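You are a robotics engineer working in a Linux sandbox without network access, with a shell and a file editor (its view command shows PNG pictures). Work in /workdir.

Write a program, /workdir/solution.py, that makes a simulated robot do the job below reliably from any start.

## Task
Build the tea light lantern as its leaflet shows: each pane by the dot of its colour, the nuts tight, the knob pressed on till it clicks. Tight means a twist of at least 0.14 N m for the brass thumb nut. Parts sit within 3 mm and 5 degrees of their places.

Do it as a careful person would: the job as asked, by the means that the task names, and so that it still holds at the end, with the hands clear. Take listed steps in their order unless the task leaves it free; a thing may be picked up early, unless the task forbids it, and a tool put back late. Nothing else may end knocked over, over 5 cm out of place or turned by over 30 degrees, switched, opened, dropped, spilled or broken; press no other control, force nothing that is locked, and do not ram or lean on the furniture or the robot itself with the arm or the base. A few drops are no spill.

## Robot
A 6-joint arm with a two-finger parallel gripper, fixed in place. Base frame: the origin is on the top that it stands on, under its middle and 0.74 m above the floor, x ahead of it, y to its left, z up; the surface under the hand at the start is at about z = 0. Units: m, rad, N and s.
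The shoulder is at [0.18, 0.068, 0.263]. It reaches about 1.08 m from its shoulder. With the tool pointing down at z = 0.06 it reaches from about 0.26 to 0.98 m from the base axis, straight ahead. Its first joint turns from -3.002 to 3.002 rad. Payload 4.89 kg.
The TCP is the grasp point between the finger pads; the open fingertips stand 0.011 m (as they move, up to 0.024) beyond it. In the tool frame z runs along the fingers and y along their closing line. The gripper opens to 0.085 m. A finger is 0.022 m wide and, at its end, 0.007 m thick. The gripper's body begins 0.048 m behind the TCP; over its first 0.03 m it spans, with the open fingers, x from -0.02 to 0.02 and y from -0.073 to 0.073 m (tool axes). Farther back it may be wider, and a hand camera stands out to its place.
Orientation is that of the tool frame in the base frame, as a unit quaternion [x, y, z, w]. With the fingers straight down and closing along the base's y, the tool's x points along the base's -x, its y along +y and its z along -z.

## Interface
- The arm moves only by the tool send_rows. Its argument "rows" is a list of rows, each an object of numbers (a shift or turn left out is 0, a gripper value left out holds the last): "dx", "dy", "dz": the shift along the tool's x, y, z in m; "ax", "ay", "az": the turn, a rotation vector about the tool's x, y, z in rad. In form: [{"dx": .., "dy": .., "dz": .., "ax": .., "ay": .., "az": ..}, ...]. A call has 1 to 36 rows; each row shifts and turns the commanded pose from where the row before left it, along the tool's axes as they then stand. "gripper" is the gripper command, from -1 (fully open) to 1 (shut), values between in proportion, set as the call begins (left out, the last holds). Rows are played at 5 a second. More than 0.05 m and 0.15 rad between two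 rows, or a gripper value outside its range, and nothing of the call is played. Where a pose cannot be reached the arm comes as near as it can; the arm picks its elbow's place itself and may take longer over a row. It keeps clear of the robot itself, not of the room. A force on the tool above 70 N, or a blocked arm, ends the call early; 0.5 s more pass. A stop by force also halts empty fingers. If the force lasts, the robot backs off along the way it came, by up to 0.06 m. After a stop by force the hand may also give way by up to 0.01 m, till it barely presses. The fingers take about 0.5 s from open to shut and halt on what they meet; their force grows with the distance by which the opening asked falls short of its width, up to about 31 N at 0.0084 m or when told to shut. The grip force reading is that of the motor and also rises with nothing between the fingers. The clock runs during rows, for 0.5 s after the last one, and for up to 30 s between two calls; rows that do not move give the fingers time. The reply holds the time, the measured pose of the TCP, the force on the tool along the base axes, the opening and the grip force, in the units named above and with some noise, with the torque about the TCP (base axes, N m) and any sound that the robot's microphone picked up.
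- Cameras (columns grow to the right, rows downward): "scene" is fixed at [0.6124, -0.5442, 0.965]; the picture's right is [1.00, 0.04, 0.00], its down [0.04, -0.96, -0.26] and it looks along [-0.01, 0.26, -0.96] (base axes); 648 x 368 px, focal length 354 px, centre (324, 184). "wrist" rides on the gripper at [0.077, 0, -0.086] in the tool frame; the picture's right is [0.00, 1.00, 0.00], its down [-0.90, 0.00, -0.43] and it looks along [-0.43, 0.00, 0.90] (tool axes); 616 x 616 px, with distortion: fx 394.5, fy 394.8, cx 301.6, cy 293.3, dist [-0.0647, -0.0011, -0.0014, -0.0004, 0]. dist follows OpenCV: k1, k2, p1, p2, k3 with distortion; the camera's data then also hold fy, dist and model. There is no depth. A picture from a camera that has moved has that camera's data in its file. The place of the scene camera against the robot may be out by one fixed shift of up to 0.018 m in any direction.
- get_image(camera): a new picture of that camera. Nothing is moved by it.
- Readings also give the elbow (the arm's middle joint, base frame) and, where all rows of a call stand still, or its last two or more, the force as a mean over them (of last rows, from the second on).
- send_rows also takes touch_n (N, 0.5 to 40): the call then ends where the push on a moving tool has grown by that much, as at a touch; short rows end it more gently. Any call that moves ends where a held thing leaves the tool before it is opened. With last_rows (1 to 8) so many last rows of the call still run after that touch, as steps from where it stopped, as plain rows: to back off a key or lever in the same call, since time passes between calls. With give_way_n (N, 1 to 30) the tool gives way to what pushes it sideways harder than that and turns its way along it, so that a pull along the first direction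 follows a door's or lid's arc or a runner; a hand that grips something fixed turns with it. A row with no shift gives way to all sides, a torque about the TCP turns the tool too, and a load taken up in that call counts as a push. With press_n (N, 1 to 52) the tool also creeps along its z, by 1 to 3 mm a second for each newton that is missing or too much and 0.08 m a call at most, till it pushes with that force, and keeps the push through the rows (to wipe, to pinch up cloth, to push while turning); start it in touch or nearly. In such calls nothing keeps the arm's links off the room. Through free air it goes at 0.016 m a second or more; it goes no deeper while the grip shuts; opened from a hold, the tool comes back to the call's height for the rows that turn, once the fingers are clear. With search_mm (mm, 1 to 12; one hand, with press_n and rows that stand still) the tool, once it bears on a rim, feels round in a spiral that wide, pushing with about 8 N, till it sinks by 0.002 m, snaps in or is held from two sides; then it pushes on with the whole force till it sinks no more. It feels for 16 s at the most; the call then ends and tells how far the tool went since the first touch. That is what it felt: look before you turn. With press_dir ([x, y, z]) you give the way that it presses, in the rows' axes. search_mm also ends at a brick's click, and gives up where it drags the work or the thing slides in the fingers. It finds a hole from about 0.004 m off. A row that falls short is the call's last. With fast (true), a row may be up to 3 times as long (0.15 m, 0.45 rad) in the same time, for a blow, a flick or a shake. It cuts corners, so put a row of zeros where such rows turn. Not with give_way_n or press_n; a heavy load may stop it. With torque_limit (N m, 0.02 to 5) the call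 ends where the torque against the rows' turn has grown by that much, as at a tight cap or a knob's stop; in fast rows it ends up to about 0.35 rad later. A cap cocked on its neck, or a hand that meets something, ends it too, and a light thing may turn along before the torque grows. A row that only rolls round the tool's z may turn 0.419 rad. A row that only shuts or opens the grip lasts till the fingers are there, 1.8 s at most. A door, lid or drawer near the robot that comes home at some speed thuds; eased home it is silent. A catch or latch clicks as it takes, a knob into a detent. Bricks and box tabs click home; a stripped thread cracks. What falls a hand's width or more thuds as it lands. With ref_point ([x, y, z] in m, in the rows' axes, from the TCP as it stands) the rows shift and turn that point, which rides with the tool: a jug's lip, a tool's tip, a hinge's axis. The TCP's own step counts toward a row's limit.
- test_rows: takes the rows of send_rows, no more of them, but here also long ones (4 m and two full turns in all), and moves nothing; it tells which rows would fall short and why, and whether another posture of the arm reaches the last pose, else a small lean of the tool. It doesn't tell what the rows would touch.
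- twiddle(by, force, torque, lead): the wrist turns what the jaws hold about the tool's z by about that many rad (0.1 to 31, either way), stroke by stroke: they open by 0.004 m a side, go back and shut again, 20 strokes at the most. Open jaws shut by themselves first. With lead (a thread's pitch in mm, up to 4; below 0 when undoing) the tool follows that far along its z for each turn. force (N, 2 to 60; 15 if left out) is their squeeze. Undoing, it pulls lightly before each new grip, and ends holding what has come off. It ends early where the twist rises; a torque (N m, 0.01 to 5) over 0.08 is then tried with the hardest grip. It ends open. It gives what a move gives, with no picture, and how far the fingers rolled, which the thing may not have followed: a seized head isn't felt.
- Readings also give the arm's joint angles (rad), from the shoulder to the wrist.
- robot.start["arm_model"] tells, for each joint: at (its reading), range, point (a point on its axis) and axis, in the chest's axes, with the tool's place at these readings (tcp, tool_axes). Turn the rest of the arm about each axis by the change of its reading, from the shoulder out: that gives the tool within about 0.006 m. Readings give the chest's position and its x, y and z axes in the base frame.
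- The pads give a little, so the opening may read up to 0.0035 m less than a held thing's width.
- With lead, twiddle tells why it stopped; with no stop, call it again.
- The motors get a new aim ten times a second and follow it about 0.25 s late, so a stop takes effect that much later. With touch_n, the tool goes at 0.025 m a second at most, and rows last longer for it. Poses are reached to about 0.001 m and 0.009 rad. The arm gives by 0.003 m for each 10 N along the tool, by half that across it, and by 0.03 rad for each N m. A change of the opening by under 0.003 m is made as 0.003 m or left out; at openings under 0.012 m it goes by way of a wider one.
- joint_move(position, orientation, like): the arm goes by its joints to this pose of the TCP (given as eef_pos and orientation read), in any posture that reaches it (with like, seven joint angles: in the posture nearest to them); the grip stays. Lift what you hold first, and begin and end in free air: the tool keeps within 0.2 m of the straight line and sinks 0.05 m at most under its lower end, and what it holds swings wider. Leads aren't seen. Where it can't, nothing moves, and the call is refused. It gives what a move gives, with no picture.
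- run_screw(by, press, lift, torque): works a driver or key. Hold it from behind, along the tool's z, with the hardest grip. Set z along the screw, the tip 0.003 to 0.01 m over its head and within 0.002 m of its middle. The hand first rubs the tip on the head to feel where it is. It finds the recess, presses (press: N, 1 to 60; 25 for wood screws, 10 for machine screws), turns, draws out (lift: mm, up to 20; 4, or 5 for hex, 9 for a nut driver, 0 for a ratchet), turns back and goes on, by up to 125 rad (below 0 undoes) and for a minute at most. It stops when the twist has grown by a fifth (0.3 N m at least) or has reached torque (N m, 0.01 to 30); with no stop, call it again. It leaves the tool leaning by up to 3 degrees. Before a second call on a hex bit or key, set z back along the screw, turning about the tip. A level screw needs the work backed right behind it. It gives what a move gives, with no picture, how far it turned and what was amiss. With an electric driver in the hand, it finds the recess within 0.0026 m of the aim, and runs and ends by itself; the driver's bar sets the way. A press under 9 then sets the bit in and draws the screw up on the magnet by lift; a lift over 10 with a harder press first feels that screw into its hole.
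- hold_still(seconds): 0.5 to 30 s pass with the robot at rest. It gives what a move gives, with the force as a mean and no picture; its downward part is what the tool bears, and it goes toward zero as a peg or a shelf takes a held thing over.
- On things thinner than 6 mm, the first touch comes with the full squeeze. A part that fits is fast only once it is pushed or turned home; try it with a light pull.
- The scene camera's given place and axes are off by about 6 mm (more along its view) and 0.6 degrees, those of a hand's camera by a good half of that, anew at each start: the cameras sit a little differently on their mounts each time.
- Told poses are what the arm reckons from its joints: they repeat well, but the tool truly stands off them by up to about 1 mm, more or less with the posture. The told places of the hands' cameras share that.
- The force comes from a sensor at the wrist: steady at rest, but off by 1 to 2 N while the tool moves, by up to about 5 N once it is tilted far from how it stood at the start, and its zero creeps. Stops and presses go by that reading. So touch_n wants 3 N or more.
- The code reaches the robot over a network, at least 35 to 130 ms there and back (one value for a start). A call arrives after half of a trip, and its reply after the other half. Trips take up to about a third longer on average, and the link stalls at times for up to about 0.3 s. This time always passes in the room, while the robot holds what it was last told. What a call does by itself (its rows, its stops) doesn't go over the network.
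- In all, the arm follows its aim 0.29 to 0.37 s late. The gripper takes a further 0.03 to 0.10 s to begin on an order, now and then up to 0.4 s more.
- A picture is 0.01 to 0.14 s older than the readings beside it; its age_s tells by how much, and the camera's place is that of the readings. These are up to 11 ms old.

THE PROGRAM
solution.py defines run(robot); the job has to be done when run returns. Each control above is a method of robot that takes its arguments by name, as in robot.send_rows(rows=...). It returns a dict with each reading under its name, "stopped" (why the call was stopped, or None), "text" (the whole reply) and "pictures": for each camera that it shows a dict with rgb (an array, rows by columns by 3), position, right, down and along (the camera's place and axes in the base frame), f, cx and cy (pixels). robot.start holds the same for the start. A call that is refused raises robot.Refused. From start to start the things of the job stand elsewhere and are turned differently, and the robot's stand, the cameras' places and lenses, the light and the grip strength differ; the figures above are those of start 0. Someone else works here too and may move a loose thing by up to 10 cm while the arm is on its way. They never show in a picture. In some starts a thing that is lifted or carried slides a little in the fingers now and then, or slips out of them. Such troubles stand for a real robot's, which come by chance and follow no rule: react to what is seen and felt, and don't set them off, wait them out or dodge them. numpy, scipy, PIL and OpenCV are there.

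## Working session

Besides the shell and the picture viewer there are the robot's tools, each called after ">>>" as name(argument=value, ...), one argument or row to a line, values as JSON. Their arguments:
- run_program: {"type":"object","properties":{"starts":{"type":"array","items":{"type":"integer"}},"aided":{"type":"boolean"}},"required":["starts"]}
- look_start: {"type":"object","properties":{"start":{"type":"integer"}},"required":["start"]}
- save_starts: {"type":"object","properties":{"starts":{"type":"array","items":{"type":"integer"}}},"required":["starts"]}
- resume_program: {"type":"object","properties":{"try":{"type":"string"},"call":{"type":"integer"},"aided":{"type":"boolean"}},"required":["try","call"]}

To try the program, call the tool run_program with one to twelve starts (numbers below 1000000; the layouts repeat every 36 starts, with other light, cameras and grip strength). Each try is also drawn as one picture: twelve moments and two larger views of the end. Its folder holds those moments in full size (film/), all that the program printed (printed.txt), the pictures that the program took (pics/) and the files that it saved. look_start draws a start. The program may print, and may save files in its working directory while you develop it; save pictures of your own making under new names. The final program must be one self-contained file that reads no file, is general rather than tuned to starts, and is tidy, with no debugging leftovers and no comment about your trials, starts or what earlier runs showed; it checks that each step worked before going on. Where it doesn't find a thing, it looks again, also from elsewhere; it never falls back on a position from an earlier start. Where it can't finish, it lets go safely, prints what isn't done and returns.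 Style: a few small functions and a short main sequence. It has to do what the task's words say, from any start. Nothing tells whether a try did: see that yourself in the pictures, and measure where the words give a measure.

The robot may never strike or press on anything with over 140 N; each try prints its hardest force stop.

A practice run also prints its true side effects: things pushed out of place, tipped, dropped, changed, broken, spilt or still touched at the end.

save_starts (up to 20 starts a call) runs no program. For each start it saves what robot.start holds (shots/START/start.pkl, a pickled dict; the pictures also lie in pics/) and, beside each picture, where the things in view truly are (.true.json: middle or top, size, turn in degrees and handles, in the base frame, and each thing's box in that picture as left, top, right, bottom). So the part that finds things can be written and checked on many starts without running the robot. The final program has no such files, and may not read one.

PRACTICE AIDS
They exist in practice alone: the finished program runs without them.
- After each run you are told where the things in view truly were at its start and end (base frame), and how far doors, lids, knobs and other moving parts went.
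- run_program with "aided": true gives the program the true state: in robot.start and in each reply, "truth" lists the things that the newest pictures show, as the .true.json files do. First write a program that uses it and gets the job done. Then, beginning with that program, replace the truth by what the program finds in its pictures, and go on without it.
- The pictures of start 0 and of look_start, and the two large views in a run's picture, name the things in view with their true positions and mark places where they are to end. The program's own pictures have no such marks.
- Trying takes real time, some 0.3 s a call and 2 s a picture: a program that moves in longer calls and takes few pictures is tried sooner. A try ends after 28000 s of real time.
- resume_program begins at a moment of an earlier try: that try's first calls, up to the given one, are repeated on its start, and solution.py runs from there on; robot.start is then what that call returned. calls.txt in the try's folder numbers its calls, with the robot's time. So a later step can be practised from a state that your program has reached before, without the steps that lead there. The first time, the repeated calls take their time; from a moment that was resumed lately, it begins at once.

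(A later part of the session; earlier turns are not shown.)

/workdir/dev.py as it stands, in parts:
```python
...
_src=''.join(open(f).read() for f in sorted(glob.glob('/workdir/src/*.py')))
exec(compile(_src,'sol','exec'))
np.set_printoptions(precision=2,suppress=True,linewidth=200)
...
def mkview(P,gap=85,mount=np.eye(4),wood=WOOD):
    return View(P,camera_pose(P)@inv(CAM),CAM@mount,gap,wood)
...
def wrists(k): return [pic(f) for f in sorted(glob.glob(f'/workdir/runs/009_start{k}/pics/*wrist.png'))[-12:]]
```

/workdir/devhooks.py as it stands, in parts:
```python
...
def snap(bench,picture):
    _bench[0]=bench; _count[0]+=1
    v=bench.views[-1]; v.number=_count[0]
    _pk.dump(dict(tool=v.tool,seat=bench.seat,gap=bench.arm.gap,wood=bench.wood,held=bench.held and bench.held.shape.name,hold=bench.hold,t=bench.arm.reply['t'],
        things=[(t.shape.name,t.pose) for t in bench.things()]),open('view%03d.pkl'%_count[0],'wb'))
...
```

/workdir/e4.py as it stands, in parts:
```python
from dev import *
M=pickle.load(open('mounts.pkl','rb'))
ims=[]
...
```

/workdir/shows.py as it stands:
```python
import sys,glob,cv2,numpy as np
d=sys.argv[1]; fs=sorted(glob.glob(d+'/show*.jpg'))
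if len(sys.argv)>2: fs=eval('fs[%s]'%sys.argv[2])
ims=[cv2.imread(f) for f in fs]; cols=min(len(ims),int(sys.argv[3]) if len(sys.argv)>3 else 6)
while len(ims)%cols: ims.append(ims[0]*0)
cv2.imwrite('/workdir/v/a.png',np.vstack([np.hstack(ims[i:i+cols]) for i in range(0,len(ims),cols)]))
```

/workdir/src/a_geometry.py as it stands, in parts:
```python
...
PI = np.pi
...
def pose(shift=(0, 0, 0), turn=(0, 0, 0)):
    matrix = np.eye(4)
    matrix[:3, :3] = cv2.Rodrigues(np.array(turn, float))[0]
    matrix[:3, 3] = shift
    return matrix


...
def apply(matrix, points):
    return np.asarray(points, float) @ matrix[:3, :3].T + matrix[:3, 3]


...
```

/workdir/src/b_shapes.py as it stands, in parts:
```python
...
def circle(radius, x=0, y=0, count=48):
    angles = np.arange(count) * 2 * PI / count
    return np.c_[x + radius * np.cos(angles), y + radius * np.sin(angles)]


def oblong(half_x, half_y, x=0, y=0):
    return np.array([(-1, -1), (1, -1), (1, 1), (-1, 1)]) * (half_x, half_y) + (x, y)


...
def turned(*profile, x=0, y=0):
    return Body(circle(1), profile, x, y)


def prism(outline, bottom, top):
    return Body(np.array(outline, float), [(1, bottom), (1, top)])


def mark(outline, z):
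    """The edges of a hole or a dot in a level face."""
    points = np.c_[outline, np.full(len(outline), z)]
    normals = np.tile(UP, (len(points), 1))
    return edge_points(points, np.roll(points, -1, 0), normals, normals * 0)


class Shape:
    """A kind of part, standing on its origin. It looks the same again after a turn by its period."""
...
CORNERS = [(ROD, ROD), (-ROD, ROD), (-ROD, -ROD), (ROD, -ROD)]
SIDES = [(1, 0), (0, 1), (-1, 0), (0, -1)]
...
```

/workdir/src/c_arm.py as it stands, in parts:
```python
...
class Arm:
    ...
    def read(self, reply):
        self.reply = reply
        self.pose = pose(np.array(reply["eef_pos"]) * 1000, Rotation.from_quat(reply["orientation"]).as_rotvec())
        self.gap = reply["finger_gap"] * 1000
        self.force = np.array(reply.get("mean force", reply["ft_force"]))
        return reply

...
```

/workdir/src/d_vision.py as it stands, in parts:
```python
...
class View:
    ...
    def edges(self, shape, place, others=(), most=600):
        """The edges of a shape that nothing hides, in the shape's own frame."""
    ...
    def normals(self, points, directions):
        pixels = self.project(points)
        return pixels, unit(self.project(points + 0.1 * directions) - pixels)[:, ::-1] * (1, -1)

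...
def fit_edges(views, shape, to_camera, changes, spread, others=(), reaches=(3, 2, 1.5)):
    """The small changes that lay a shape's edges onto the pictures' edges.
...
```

```bash
cd /workdir; sed 's/stopped in row \([0-9]*\): the force on the tool changed by as much.*got/touch \1/' runs/015_start0/log.txt | grep -v miss | cut -c1-620; python shows.py runs/015_start0 : 6
```

```text
 428 grasp frame [466.7 -47.3 36.8] cost 0.70 posture [-0.45 -2.65 524.7] lean 0.00
 432 hover frame [0.21 -0.50 0.00] [0.00 0.00 0.04] 0.58
 440 closed True gap 30.00 force [-0.27 -0.62 1.26] [-0.28 0.28 -0.41] moved [0.13 -0.03 -0.00] 0.52
 442 lifted 30.00 [-0.10 -0.90 -1.00]
 442 seat [0.00 -0.00 95.0] lift 0
 448 hold [-0.21 1.59 -0.39] [1.30 0.13 0.92] 0.57 gap 30.00
 448 base moved [-0.05 0.21 0.00] 0.01 0.35
 452   lower 9 True foot [0.26 -0.49 108.6] [0.20 -0.70 -0.20] None ()
 454   lower 7.60 True foot [0.26 -0.49 101.0] [-0.30 -0.80 0.10] None ()
 456   lower 12.00 False foot [0.37 -0.34 94.6] [-0.30 -0.80 1.00] touch 11 ()
 460 left [0.05 0.20 -1.43] [0.00 0.00 0.16] 0.66
 460 CHECKPOINT frame real 235.10
 460 grasp nut [657.0 -446.7 29.0] cost 0.57 posture [-0.82 -2.13 178.4] lean 0.00
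 467 hover nut [-0.14 0.02 0.00] [0.00 0.00 0.00] 0.54
 476 closed True gap 21.50 force [-0.16 -0.43 0.96] [-0.25 0.07 0.36] moved [0.18 0.54 -0.00] 0.44
 478 lifted 21.50 [-0.10 -0.80 -0.30]
 478 seat [48.0 48.0 105.0] lift 0
 482 hold [0.80 -0.99 0.05] [-0.07 -0.03 -1.72] 0.37 gap 21.50
 482 base moved [-0.03 -0.15 0.00] -0.00 0.46
 486   lower 9 False foot [48.4 48.0 111.1] [-0.90 1.50 2.20] touch 6 ()
 550 t: 550.4 | eef_pos: [0.6067, -0.241, 0.1358] | ft_force: [0.3, -0.7, 0.7] | mean force: [-0.1, -0.63, 0.67] | ft_torque: [0.1, 0.04, 0.01] | finger_gap: 0.0324 | grasp_force: 0.1 | fingers rolled: 18.151 | strokes: 7 foot 107.17
 610 t: 610.4 | eef_pos: [0.6059, -0.2414, 0.1344] | ft_force: [0.1, -0.4, -0.2] | mean force: [-0.07, -0.4, -0.05] | ft_torque: [0.06, 0.03, 0.01] | finger_gap: 0.032 | grasp_force: 0.1 | fingers rolled: 15.708 | strokes: 6 foot 105.76
 644 t: 644.0 | eef_pos: [0.6059, -0.2412, 0.1334] | ft_force: [0.3, -0.3, -0.1] | mean force: [0.28, -0.26, 0.09] | ft_torque: [0.04, 0.06, 0.0] | finger_gap: 0.032 | grasp_force: 0.1 | fingers rolled: 3.944 | strokes: 4 | stopped: the twist at the wrist rose to the torque asked for foot 104.77
 648 left [0.08 -0.79 -2.05] [0.00 0.00 0.00] 0.51
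 648 grasp nut [580.1 -449.9 29.0] cost 0.27 posture [-0.91 -1.17 237.5] lean 0.00
 652 hover nut [-0.09 0.01 0.00] [0.00 0.00 0.00] 0.53
 659 closed True gap 21.50 force [-0.25 -0.51 0.53] [0.07 -0.40 0.08] moved [-0.06 0.11 0.00] 0.40
 661 lifted 21.50 [0.10 -0.30 -0.70]
 661 seat [-48.0 48.0 105.0] lift 0
 664 hold [0.37 -0.58 0.11] [-0.21 -0.01 -2.03] 0.38 gap 21.50
 664 base moved [0.11 1.23 0.00] 0.62 0.41
 668   lower 9 False foot [-47.9 48.0 111.3] [-0.20 -0.60 0.20] touch 8 ()
 732 t: 732.4 | eef_pos: [0.5402, -0.311, 0.1366] | ft_force: [0.2, -0.5, -0.5] | mean force: [0.07, -0.45, -0.46] | ft_torque: [0.08, 0.04, 0.0] | finger_gap: 0.032 | grasp_force: 0.0 | fingers rolled: 18.5 | strokes: 7 foot 107.69
 794 t: 794.0 | eef_pos: [0.5404, -0.3101, 0.1335] | ft_force: [0.1, -0.9, 0.2] | mean force: [-0.06, -0.75, 0.08] | ft_torque: [0.12, 0.03, 0.01] | finger_gap: 0.032 | grasp_force: 0.1 | fingers rolled: 15.708 | strokes: 6 foot 104.59
 826 t: 826.5 | eef_pos: [0.5398, -0.3093, 0.1334] | ft_force: [-0.1, -0.6, -0.2] | mean force: [-0.19, -0.44, -0.25] | ft_torque: [0.09, 0.0, 0.01] | finger_gap: 0.032 | grasp_force: 0.0 | fingers rolled: 3.491 | strokes: 4 | stopped: the twist at the wrist rose to the torque asked for foot 104.49
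 830 left [-1.11 0.02 -1.80] [0.00 0.00 -0.00] 0.52
 830 CHECKPOINT nuts real 865.56
 830 grasp cowl [413.9 -372.4 48.0] cost 1.27 posture [-1.07 1.28 415.1] lean 0.00
 836 hover cowl [0.40 0.31 0.00] [0.00 0.00 0.00] 0.66
 845 closed True gap 28.10 force [-0.42 -0.42 0.66] [-0.01 -0.73 -0.05] moved [0.03 -0.32 0.00] 0.51
 847 lifted 28.10 [-0.80 -0.40 -0.70]
 847 seat [-0.00 0.00 100.0] lift 0
 851 hold [-0.07 0.09 -0.02] [-0.09 0.01 0.36] 0.55 gap 28.10
 851 base moved [-0.03 1.17 0.00] -0.75 0.34
 855   lower 9 True foot [0.25 0.33 100.3] [-0.40 -0.70 -0.10] None ()
 857   lower 6.30 False foot [0.82 0.38 98.3] [-0.10 -1.10 1.00] touch 7 ()
 860 left [0.61 0.01 -0.79] [0.00 0.00 -0.00] 0.52
 860 CHECKPOINT cowl real 895.44
 860 grasp knob [681.5 -190.6 32.0] cost 1.07 posture [-0.51 0.28 275.8] lean 0.00
 866 hover knob [0.14 0.05 0.00] [0.00 0.00 0.00] 0.53
 873 closed True gap 24.20 force [-0.12 -0.62 0.59] [0.81 -0.33 -0.04] moved [-0.12 0.01 0.00] 0.49
 875 lifted 24.20 [-0.30 -0.40 -0.30]
 875 seat [0.00 0.00 142.0] lift 0
 878 hold [-0.09 0.14 -0.02] [0.10 0.03 0.02] 0.49 gap 24.20
 878 base moved [0.37 0.35 0.00] 0.07 0.43
 882   lower 9 True foot [0.04 -0.61 146.4] [0.00 -0.30 0.30] None ()
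 885   lower 10.40 False foot [0.12 -0.54 141.7] [-0.70 -0.10 1.70] touch 10 ()
 887 10 t: 886.9 | eef_pos: [0.6072, -0.3066, 0.1735] | ft_force: [-2.2, 1.6, 10.2] | mean force: [-2.15, 1.21, 8.99] | ft_torque: [0.05, -0.03, 0.03] | finger_gap: 0.0242 | grasp_force: 31.0 foot 141.47
 889 20 t: 888.8 | eef_pos: [0.6075, -0.3074, 0.1722] | ft_force: [-3.4, 1.0, 18.3] | mean force: [-3.64, 1.41, 17.15] | ft_torque: [0.06, 0.04, 0.02] | finger_gap: 0.0242 | grasp_force: 30.3 foot 140.17
 891 30 t: 890.8 | eef_pos: [0.608, -0.3074, 0.1636] | ft_force: [-4.3, 2.7, 27.5] | mean force: [-3.2, 1.9, 21.84] | ft_torque: [0.13, -0.02, 0.01] | finger_gap: 0.0238 | grasp_force: 30.8 | heard: snap foot 131.58
 893 45 t: 892.8 | eef_pos: [0.6081, -0.3075, 0.1632] | ft_force: [-9.0, 5.6, 46.1] | mean force: [-7.89, 5.22, 42.14] | ft_torque: [0.34, 0.06, 0.04] | finger_gap: 0.0238 | grasp_force: 30.6 foot 131.17
 898 left [0.20 -0.39 -0.52] [0.00 0.00 -0.00] 0.36
```

View /workdir/v/a.png

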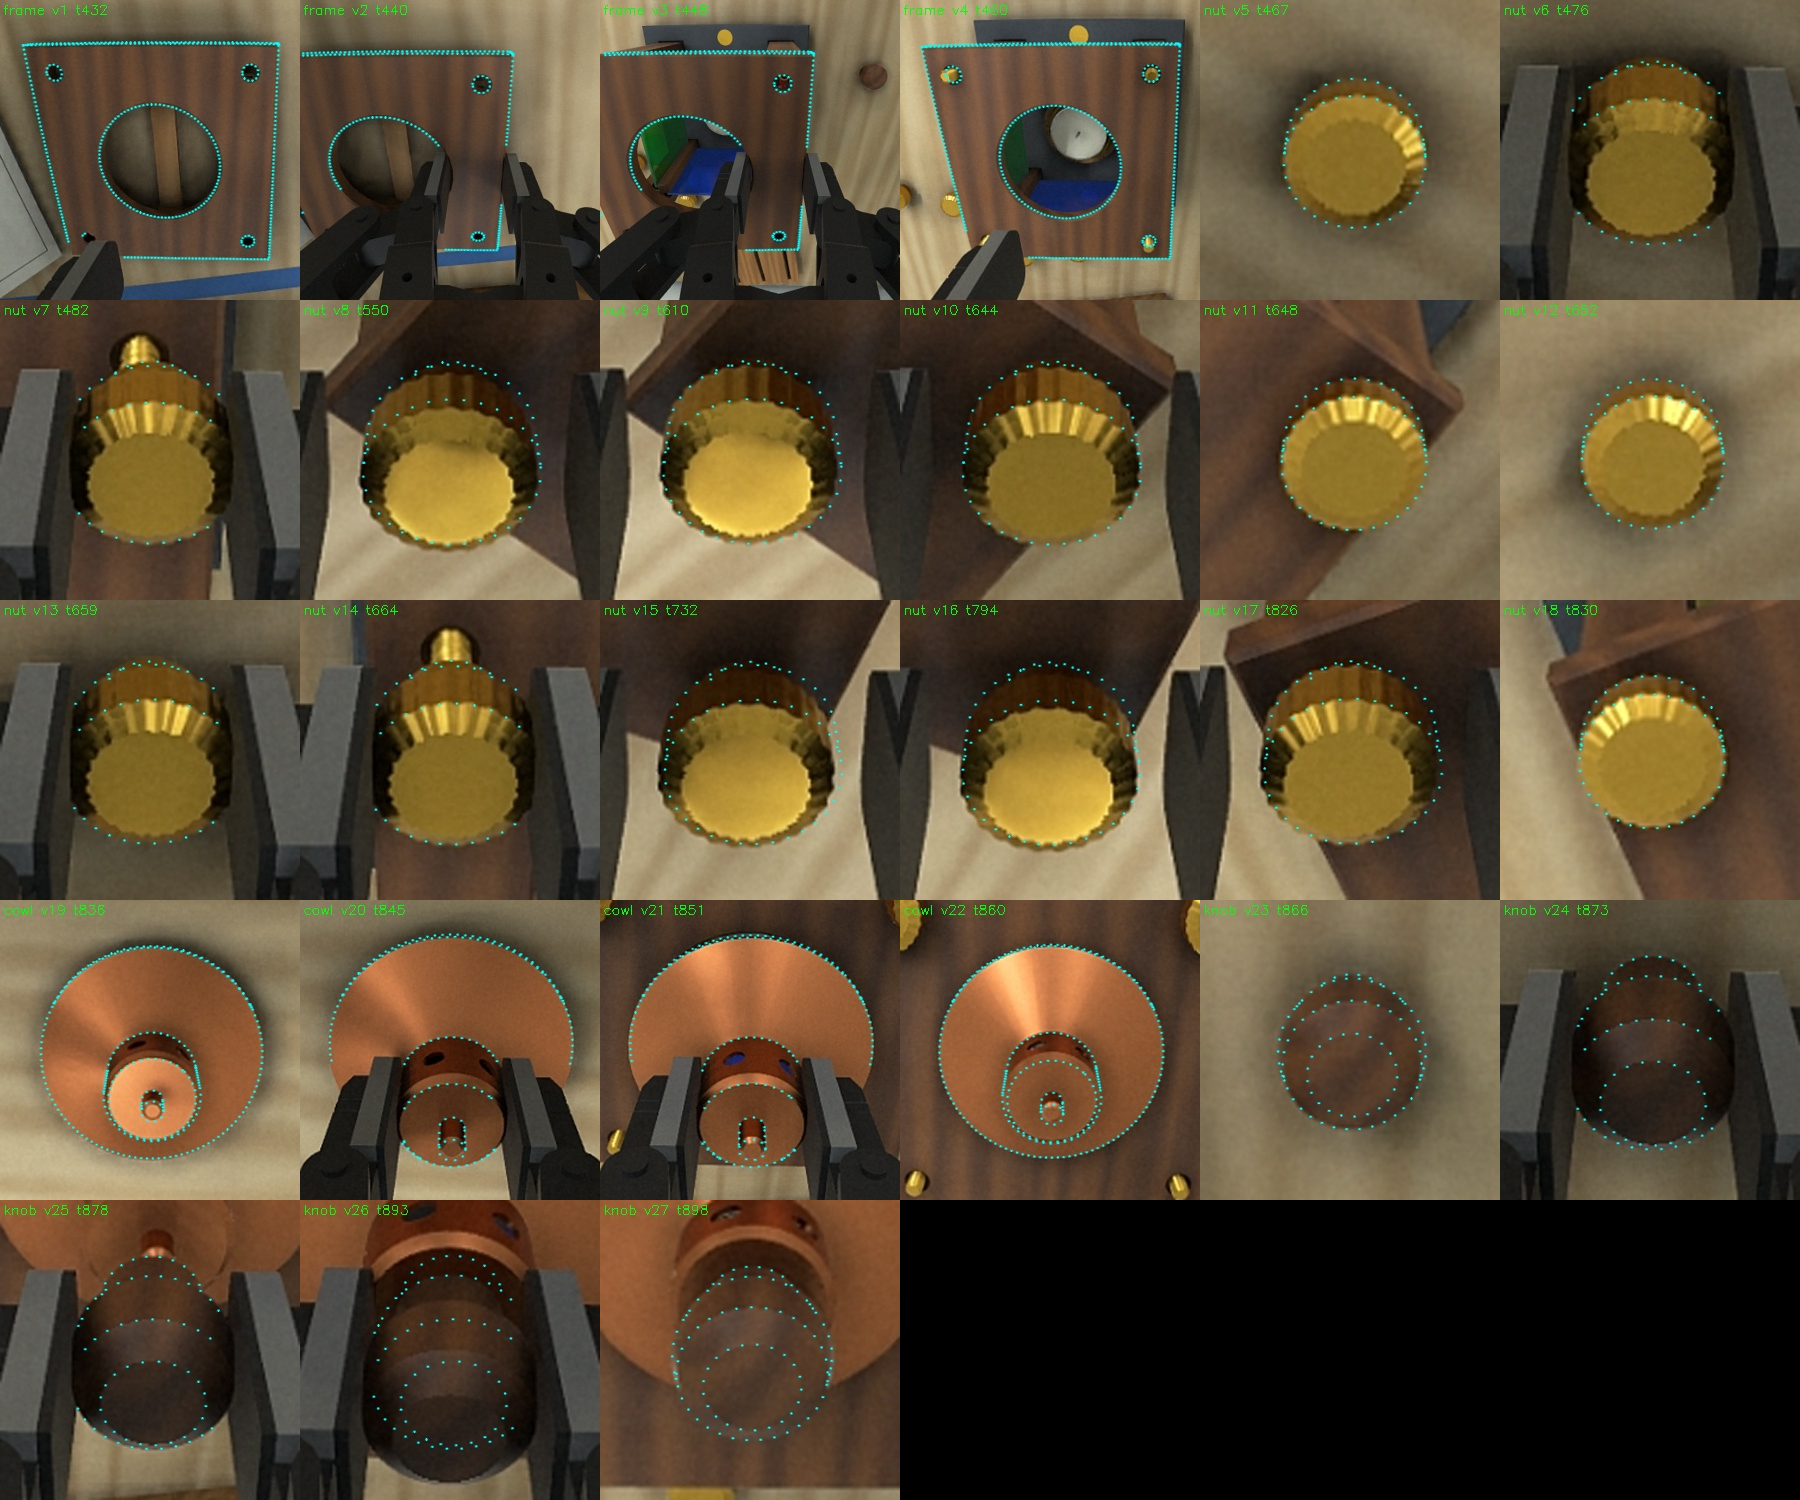

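```bash
cd /workdir && python - <<'EOF'
s=open('dev.py').read()
s=s.replace("exec(compile(_src,'sol','exec'))","exec(compile(_src+open('/workdir/devhooks.py').read(),'sol','exec'))")
open('dev.py','w').write(s)
EOF
cat > e5.py <<'EOF'
from dev import *
M=pickle.load(open('mounts.pkl','rb'))
# residuals of base features, by feature, after calibrating with a given plate height
def mk(top,half=72,dot=6.5,sock=11.4,well=29,rod=3):
    return Shape("base","slate",period=PI/2,bodies=[prism(oblong(half,half),0,top)]+[turned((rod,top),(rod,111),(2,112),x=x,y=y) for x,y in CORNERS],
      marks=[mark(circle(dot,62*x,62*y,16),top) for x,y in SIDES]+[mark(oblong(sock,sock,x,y),top) for x,y in CORNERS]+[mark(circle(well),top)])
D={k:[mkview(p,85,M[k][0]) for p in wrists(k)[1:6]] for k in (2,4,9,13,19,33)}
def trial(S):
    out=[];R=[]
    for k,V in D.items():
        base=M[k][1]
        tc=lambda c,v: inv(v.pose@pose(c[:3],c[3:6]))@base@pose(c[6:9],c[9:])
        c=fit_edges(V,S,tc,np.zeros(12),np.array([5,5,5,.02,.02,.02,10,10,3,.001,.001,.1]),reaches=(3,2,1.5))
        r=[]
        for v in V:
            pl=v.pose@tc(c,v); P,Dr=v.edges(S,pl); px,n=v.normals(apply(pl,P),Dr@pl[:3,:3].T); q,ok=v.snap(px,n,1.5); r.append(np.where(ok,abs(((q-px)*n).sum(1)),2))
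        R.append(np.concatenate(r)); out.append((base@pose(c[6:9]))[2,3])
    R=np.concatenate(R); return 'cost %.4f med %.3f'%(np.log1p((R/.4)**2).mean(),np.median(R)),np.round(out,1)
for top in (19,20,20.5,21,21.5,22): print('top',top,*trial(mk(top)))
for kw in (dict(dot=6.2),dict(dot=6.8),dict(sock=11),dict(sock=11.8),dict(well=28.6),dict(well=29.5),dict(well=30),dict(rod=2.8),dict(half=71.8),dict(half=72.2)): print(kw,*trial(mk(21,**kw)))
EOF
python e5.py
```

```text
top 19 cost 0.9045 med 0.386 [1.7 1.4 2.3 1.3 1.4 1.9]
top 20 cost 0.9084 med 0.377 [ 0.6  0.4  1.2 -0.1  0.1  0.7]
top 20.5 cost 0.9190 med 0.382 [ 0.2 -0.2  0.8 -0.4 -0.4  0.2]
top 21 cost 0.9379 med 0.386 [-0.3 -0.7  0.3 -0.8 -0.9 -0.2]
top 21.5 cost 0.9525 med 0.389 [-0.9 -1.2 -0.4 -1.5 -1.4 -0.9]
top 22 cost 0.9538 med 0.387 [-1.5 -1.8 -0.9 -2.1 -2.1 -1.4]
{'dot': 6.2} cost 0.9530 med 0.391 [-0.3 -0.7  0.3 -0.9 -0.9 -0.2]
{'dot': 6.8} cost 0.9396 med 0.387 [-0.3 -0.7  0.3 -1.  -0.9 -0.2]
{'sock': 11} cost 0.9317 med 0.387 [-0.3 -0.7  0.2 -1.  -0.9 -0.4]
{'sock': 11.8} cost 1.0454 med 0.433 [-0.4 -0.8  0.2 -1.  -1.  -0.3]
{'well': 28.6} cost 0.9795 med 0.398 [-0.3 -0.7  0.2 -0.9 -0.9 -0.3]
{'well': 29.5} cost 0.9410 med 0.392 [-0.1 -0.6  0.4 -0.4 -0.6  0. ]
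{'well': 30} cost 1.0308 med 0.433 [ 0.2 -0.6  0.4 -0.5 -0.5  0.1]
{'rod': 2.8} cost 0.8859 med 0.362 [-0.5 -0.8  0.2 -1.1 -1.  -0.4]
{'half': 71.8} cost 0.9518 med 0.400 [-0.3 -0.7  0.5 -0.5 -0.9  0.1]
{'half': 72.2} cost 0.9549 med 0.393 [-0.3 -0.6  0.4 -1.  -0.9 -0.2]
```

```bash
cd /workdir && ls && wc -l src/*.py devhooks.py t1.py dev.py && cat src/a_geometry.py src/b_shapes.py
```

```text
cal0.py
cols.pkl
dev.py
devhooks.py
dims.py
e1.py
e2.py
e3.py
e4.py
e5.py
geo.py
lib0.py
mont.py
mounts.pkl
pics
runs
shots
shows.py
solution.py
src
start0
t1.py
tab.py
v
vis0.py
vw.py
   78 src/a_geometry.py
  150 src/b_shapes.py
   95 src/c_arm.py
  246 src/d_vision.py
  136 src/e_bench.py
  194 src/f_work.py
   46 devhooks.py
   22 t1.py
   40 dev.py
 1007 total
"""Builds the tea light lantern of the leaflet with the wrist camera and the sense of touch.

Lengths are in millimetres, angles in radians and poses are 4 x 4 matrices in the base frame.
"""
import functools
import itertools

import cv2
import numpy as np
from numpy.linalg import inv, norm
from scipy.optimize import least_squares
from scipy.spatial.transform import Rotation

PI = np.pi
DEG = PI / 180
UP = np.array([0.0, 0.0, 1.0])


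class Trouble(Exception):
    """A step did not work out."""


# ---------------------------------------------------------------- poses

def pose(shift=(0, 0, 0), turn=(0, 0, 0)):
    matrix = np.eye(4)
    matrix[:3, :3] = cv2.Rodrigues(np.array(turn, float))[0]
    matrix[:3, 3] = shift
    return matrix


def flat(x=0.0, y=0.0, z=0.0, yaw=0.0):
    return pose((x, y, z), (0, 0, yaw))


def pointing(point, yaw, lean=0.0):
    """Tool pose with the fingers down, leant towards the heading; the camera trails behind."""
    return flat(*point, yaw) @ pose(turn=(0, PI - lean, 0))


def raised(matrix, height):
    return flat(z=height) @ matrix


def apply(matrix, points):
    return np.asarray(points, float) @ matrix[:3, :3].T + matrix[:3, 3]


def turn_of(matrix):
    return Rotation.from_matrix(matrix[:3, :3]).as_rotvec()


def yaw_of(matrix):
    return np.arctan2(matrix[1, 0], matrix[0, 0])


def tilt_of(matrix):
    return np.arccos(np.clip(matrix[2, 2], -1, 1))


def wrap(angle):
    return (angle + PI) % (2 * PI) - PI


def unit(vectors):
    return vectors / (norm(vectors, axis=-1, keepdims=True) + 1e-12)


def heading(yaw):
    return np.array([np.cos(yaw), np.sin(yaw), 0.0])


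def swing(start, end):
    """The shortest turn that takes one direction into another."""
    axis = np.cross(start, end)
    return unit(axis) * np.arctan2(norm(axis), start @ end)




# ---------------------------------------------------------------- shapes

def circle(radius, x=0, y=0, count=48):
    angles = np.arange(count) * 2 * PI / count
    return np.c_[x + radius * np.cos(angles), y + radius * np.sin(angles)]


def oblong(half_x, half_y, x=0, y=0):
    return np.array([(-1, -1), (1, -1), (1, 1), (-1, 1)]) * (half_x, half_y) + (x, y)


def edge_points(start, end, face, other_face):
    """Evenly spaced rows of point, direction and the normals of the two faces that meet there."""
    start, end, face, other_face = (np.reshape(array, (-1, 3)) for array in (start, end, face, other_face))
    ends = np.cumsum(norm(end - start, axis=1))
    stations = np.arange(0.9, ends[-1], 2.1)
    index = np.searchsorted(ends, stations)
    direction = unit(end - start)[index]
    points = end[index] - direction * (ends[index] - stations)[:, None]
    return np.hstack([points, direction, face[index], other_face[index]])


class Body:
    """An outline that is scaled along a profile of (scale, height) pairs."""

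    def __init__(self, outline, profile, x=0, y=0):
        self.centre, self.half = np.array([x, y]), np.abs(outline).max(0)
        self.round = len(outline) > 20
        self.profile = np.array(profile, float)
        rings = np.array([np.c_[outline * scale + (x, y), np.full(len(outline), z)]
                          for scale, z in [(0, profile[0][1]), *profile, (0, profile[-1][1])]])
        beside = np.roll(rings, -1, 1)
        faces = unit(np.cross(beside[1:] - rings[:-1], rings[1:] - beside[:-1]))
        self.edges = np.vstack([
            edge_points(rings[1:-1], beside[1:-1], faces[:-1], faces[1:]),
            edge_points(rings[1:-2], rings[2:-1], faces[1:-1], np.roll(faces, 1, 1)[1:-1])])

    def distance(self, points):
        """About how far the points lie outside; hollows count as filled."""
        offset, z = np.abs(points[..., :2] - self.centre), points[..., 2]
        nearest = np.full(z.shape, np.inf)
        for (scale0, z0), (scale1, z1) in zip(self.profile, self.profile[1:]):
            if z1 > z0:
                scale = np.interp(z, (z0, z1), (scale0, scale1))
                aside = (np.hypot(offset[..., 0], offset[..., 1]) - scale * self.half[0] if self.round else
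                         np.maximum(offset[..., 0] - scale * self.half[0], offset[..., 1] - scale * self.half[1]))
                nearest = np.minimum(nearest, np.maximum(aside, np.maximum(z0 - z, z - z1)))
        return nearest


def turned(*profile, x=0, y=0):
    return Body(circle(1), profile, x, y)


def prism(outline, bottom, top):
    return Body(np.array(outline, float), [(1, bottom), (1, top)])


def mark(outline, z):
    """The edges of a hole or a dot in a level face."""
    points = np.c_[outline, np.full(len(outline), z)]
    normals = np.tile(UP, (len(points), 1))
    return edge_points(points, np.roll(points, -1, 0), normals, normals * 0)


class Shape:
    """A kind of part, standing on its origin. It looks the same again after a turn by its period."""

    def __init__(self, name, colour, bodies, marks=(), period=0.0):
        self.name, self.colour, self.bodies, self.period = name, colour, bodies, period
        self.edges = np.vstack([body.edges for body in bodies] + list(marks))
        self.radius = norm(self.edges[:, :2], axis=1).max()
        self.height = bodies[0].profile[:, 1].max()
        self.inside = np.array([(*(bodies[0].half * spot), z * self.height) for z in (0.45, 0.7)
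                                for spot in circle(0.6, count=8)])

    def distance(self, points):
        return np.min([body.distance(points) for body in self.bodies], axis=0)

    def outline(self, eye):
        """Points and directions of the edges that face an eye."""
        point, direction, face, other_face = np.split(self.edges, 4, axis=1)
        front, other_front = (((eye - point) * normal).sum(1) > 0 for normal in (face, other_face))
        sharp = (face * other_face).sum(1) < 0.8
        shown = (front != other_front) | (sharp & front)
        return point[shown], direction[shown]


ROD, ROD_TOP, PLATE_TOP, DOT = 48, 112, 20, 62
CORNERS = [(ROD, ROD), (-ROD, ROD), (-ROD, -ROD), (ROD, -ROD)]
SIDES = [(1, 0), (0, 1), (-1, 0), (0, -1)]
PANE_COLOURS = ("red", "yellow", "green", "blue")

BASE = Shape("base", "slate", period=PI / 2,
             bodies=[prism(oblong(72, 72), 0, PLATE_TOP)]
             + [turned((3, PLATE_TOP), (3, ROD_TOP - 1), (2, ROD_TOP), x=x, y=y) for x, y in CORNERS],
             marks=[mark(circle(6.5, DOT * x, DOT * y, 16), PLATE_TOP) for x, y in SIDES]
             + [mark(oblong(11.4, 11.4, x, y), PLATE_TOP) for x, y in CORNERS] + [mark(circle(29), PLATE_TOP)])
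COASTER = Shape("coaster", "cork", [turned((28, 0), (28, 13), (23, 13), (23, 8))])
HOLDER = Shape("holder", "brass", [turned((22, 0), (22, 13), (20.5, 13), (20.5, 2))])
TEA_LIGHT = Shape("tea light", "wax", [turned((19, 0), (19, 18))])
POST = Shape("post", "walnut", period=2 * PI, marks=[mark(circle(3.6, count=16), 78)],
             bodies=[prism([(-10, -10), (-2.25, -10), (-2.25, -4.8), (2.25, -4.8), (2.25, -10), (10, -10), (10, 10),
                            (-10, 10), (-10, 2.25), (-4.8, 2.25), (-4.8, -2.25), (-10, -2.25)], 0, 78)])
PANES = [Shape(colour + " pane", colour, [prism(oblong(42, 1.5), 0, 72)], period=PI) for colour in PANE_COLOURS]
FRAME = Shape("frame", "walnut", [prism(oblong(61, 61), 0, 10)], period=PI / 2,
              marks=[mark(circle(32.5), 10)] + [mark(circle(3.9, x, y, 16), 10) for x, y in CORNERS])
NUT = Shape("nut", "brass", [turned((7, 0), (7, 7), (11, 7.7), (11, 16), (8, 18))])
COWL = Shape("cowl", "copper", [turned((31.3, 0), (31.3, 5), (37, 5), (37, 7.5), (14, 22), (14, 40), (12.5, 42),
                                       (3, 42), (3, 50))])
KNOB = Shape("knob", "walnut", [turned((8, 0), (8, 9), (10.8, 10.6), (12, 16.5), (11, 22), (7, 25.7))])
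RACK = Shape("rack", "cork", [prism(oblong(55, 18), 0, 20)])


class Thing:
    def __init__(self, shape, place):
        self.shape, self.pose = shape, place

    def distance(self, points):
        return self.shape.distance(apply(inv(self.pose), points))


def block(corners, x_from, x_to, spacing):
    """Points all through a four-cornered figure in the tool's y and z that is drawn out along its x."""
    a, b, c, d = np.array(corners, float)
    xs, across, along = (np.linspace(0, 1, int(length / spacing) + 2)
                         for length in (x_to - x_from, norm(b - a), norm(d - a)))
    figure = [(a + (b - a) * u) * (1 - v) + (d + (c - d) * u) * v for u in across for v in along]
    return np.array([(x_from + (x_to - x_from) * x, *point) for x in xs for point in figure])


@functools.cache
def fingers(gap):
    """The convex pieces of the fingers and the palm as points in the tool frame."""
    half, tip = gap / 2, fingertip(gap)
    finger = [block([(half, tip), (half + 8, tip), (half + 8, tip - 38), (half, tip - 38)], -11, 11, 5),
              block([(half + 8, tip - 4), (half + 15, tip - 9), (half + 17, tip - 47), (half, tip - 38)], -11, 11, 6),
              block([(half, tip - 39), (half + 36, tip - 47), (half / 2 + 54, -72), (14, -62)], -19, 19, 8)]
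    return finger + [piece * (1, -1, 1) for piece in finger] + [block(oblong(40, 20, 0, -72), -20, 20, 8)]


HAND_BODY = np.vstack([block(oblong(42, 50, 0, -138), -42, 42, 20), block(oblong(22, 25, 0, -104), 56, 106, 12),
                       block(oblong(22, 23, 0, -92), -76, -38, 12)])


def fingertip(gap):
    """How far the fingertips stand beyond the grasp point."""
    return np.interp(gap, (0, 30, 60, 85), (24, 24, 19.3, 11))
```

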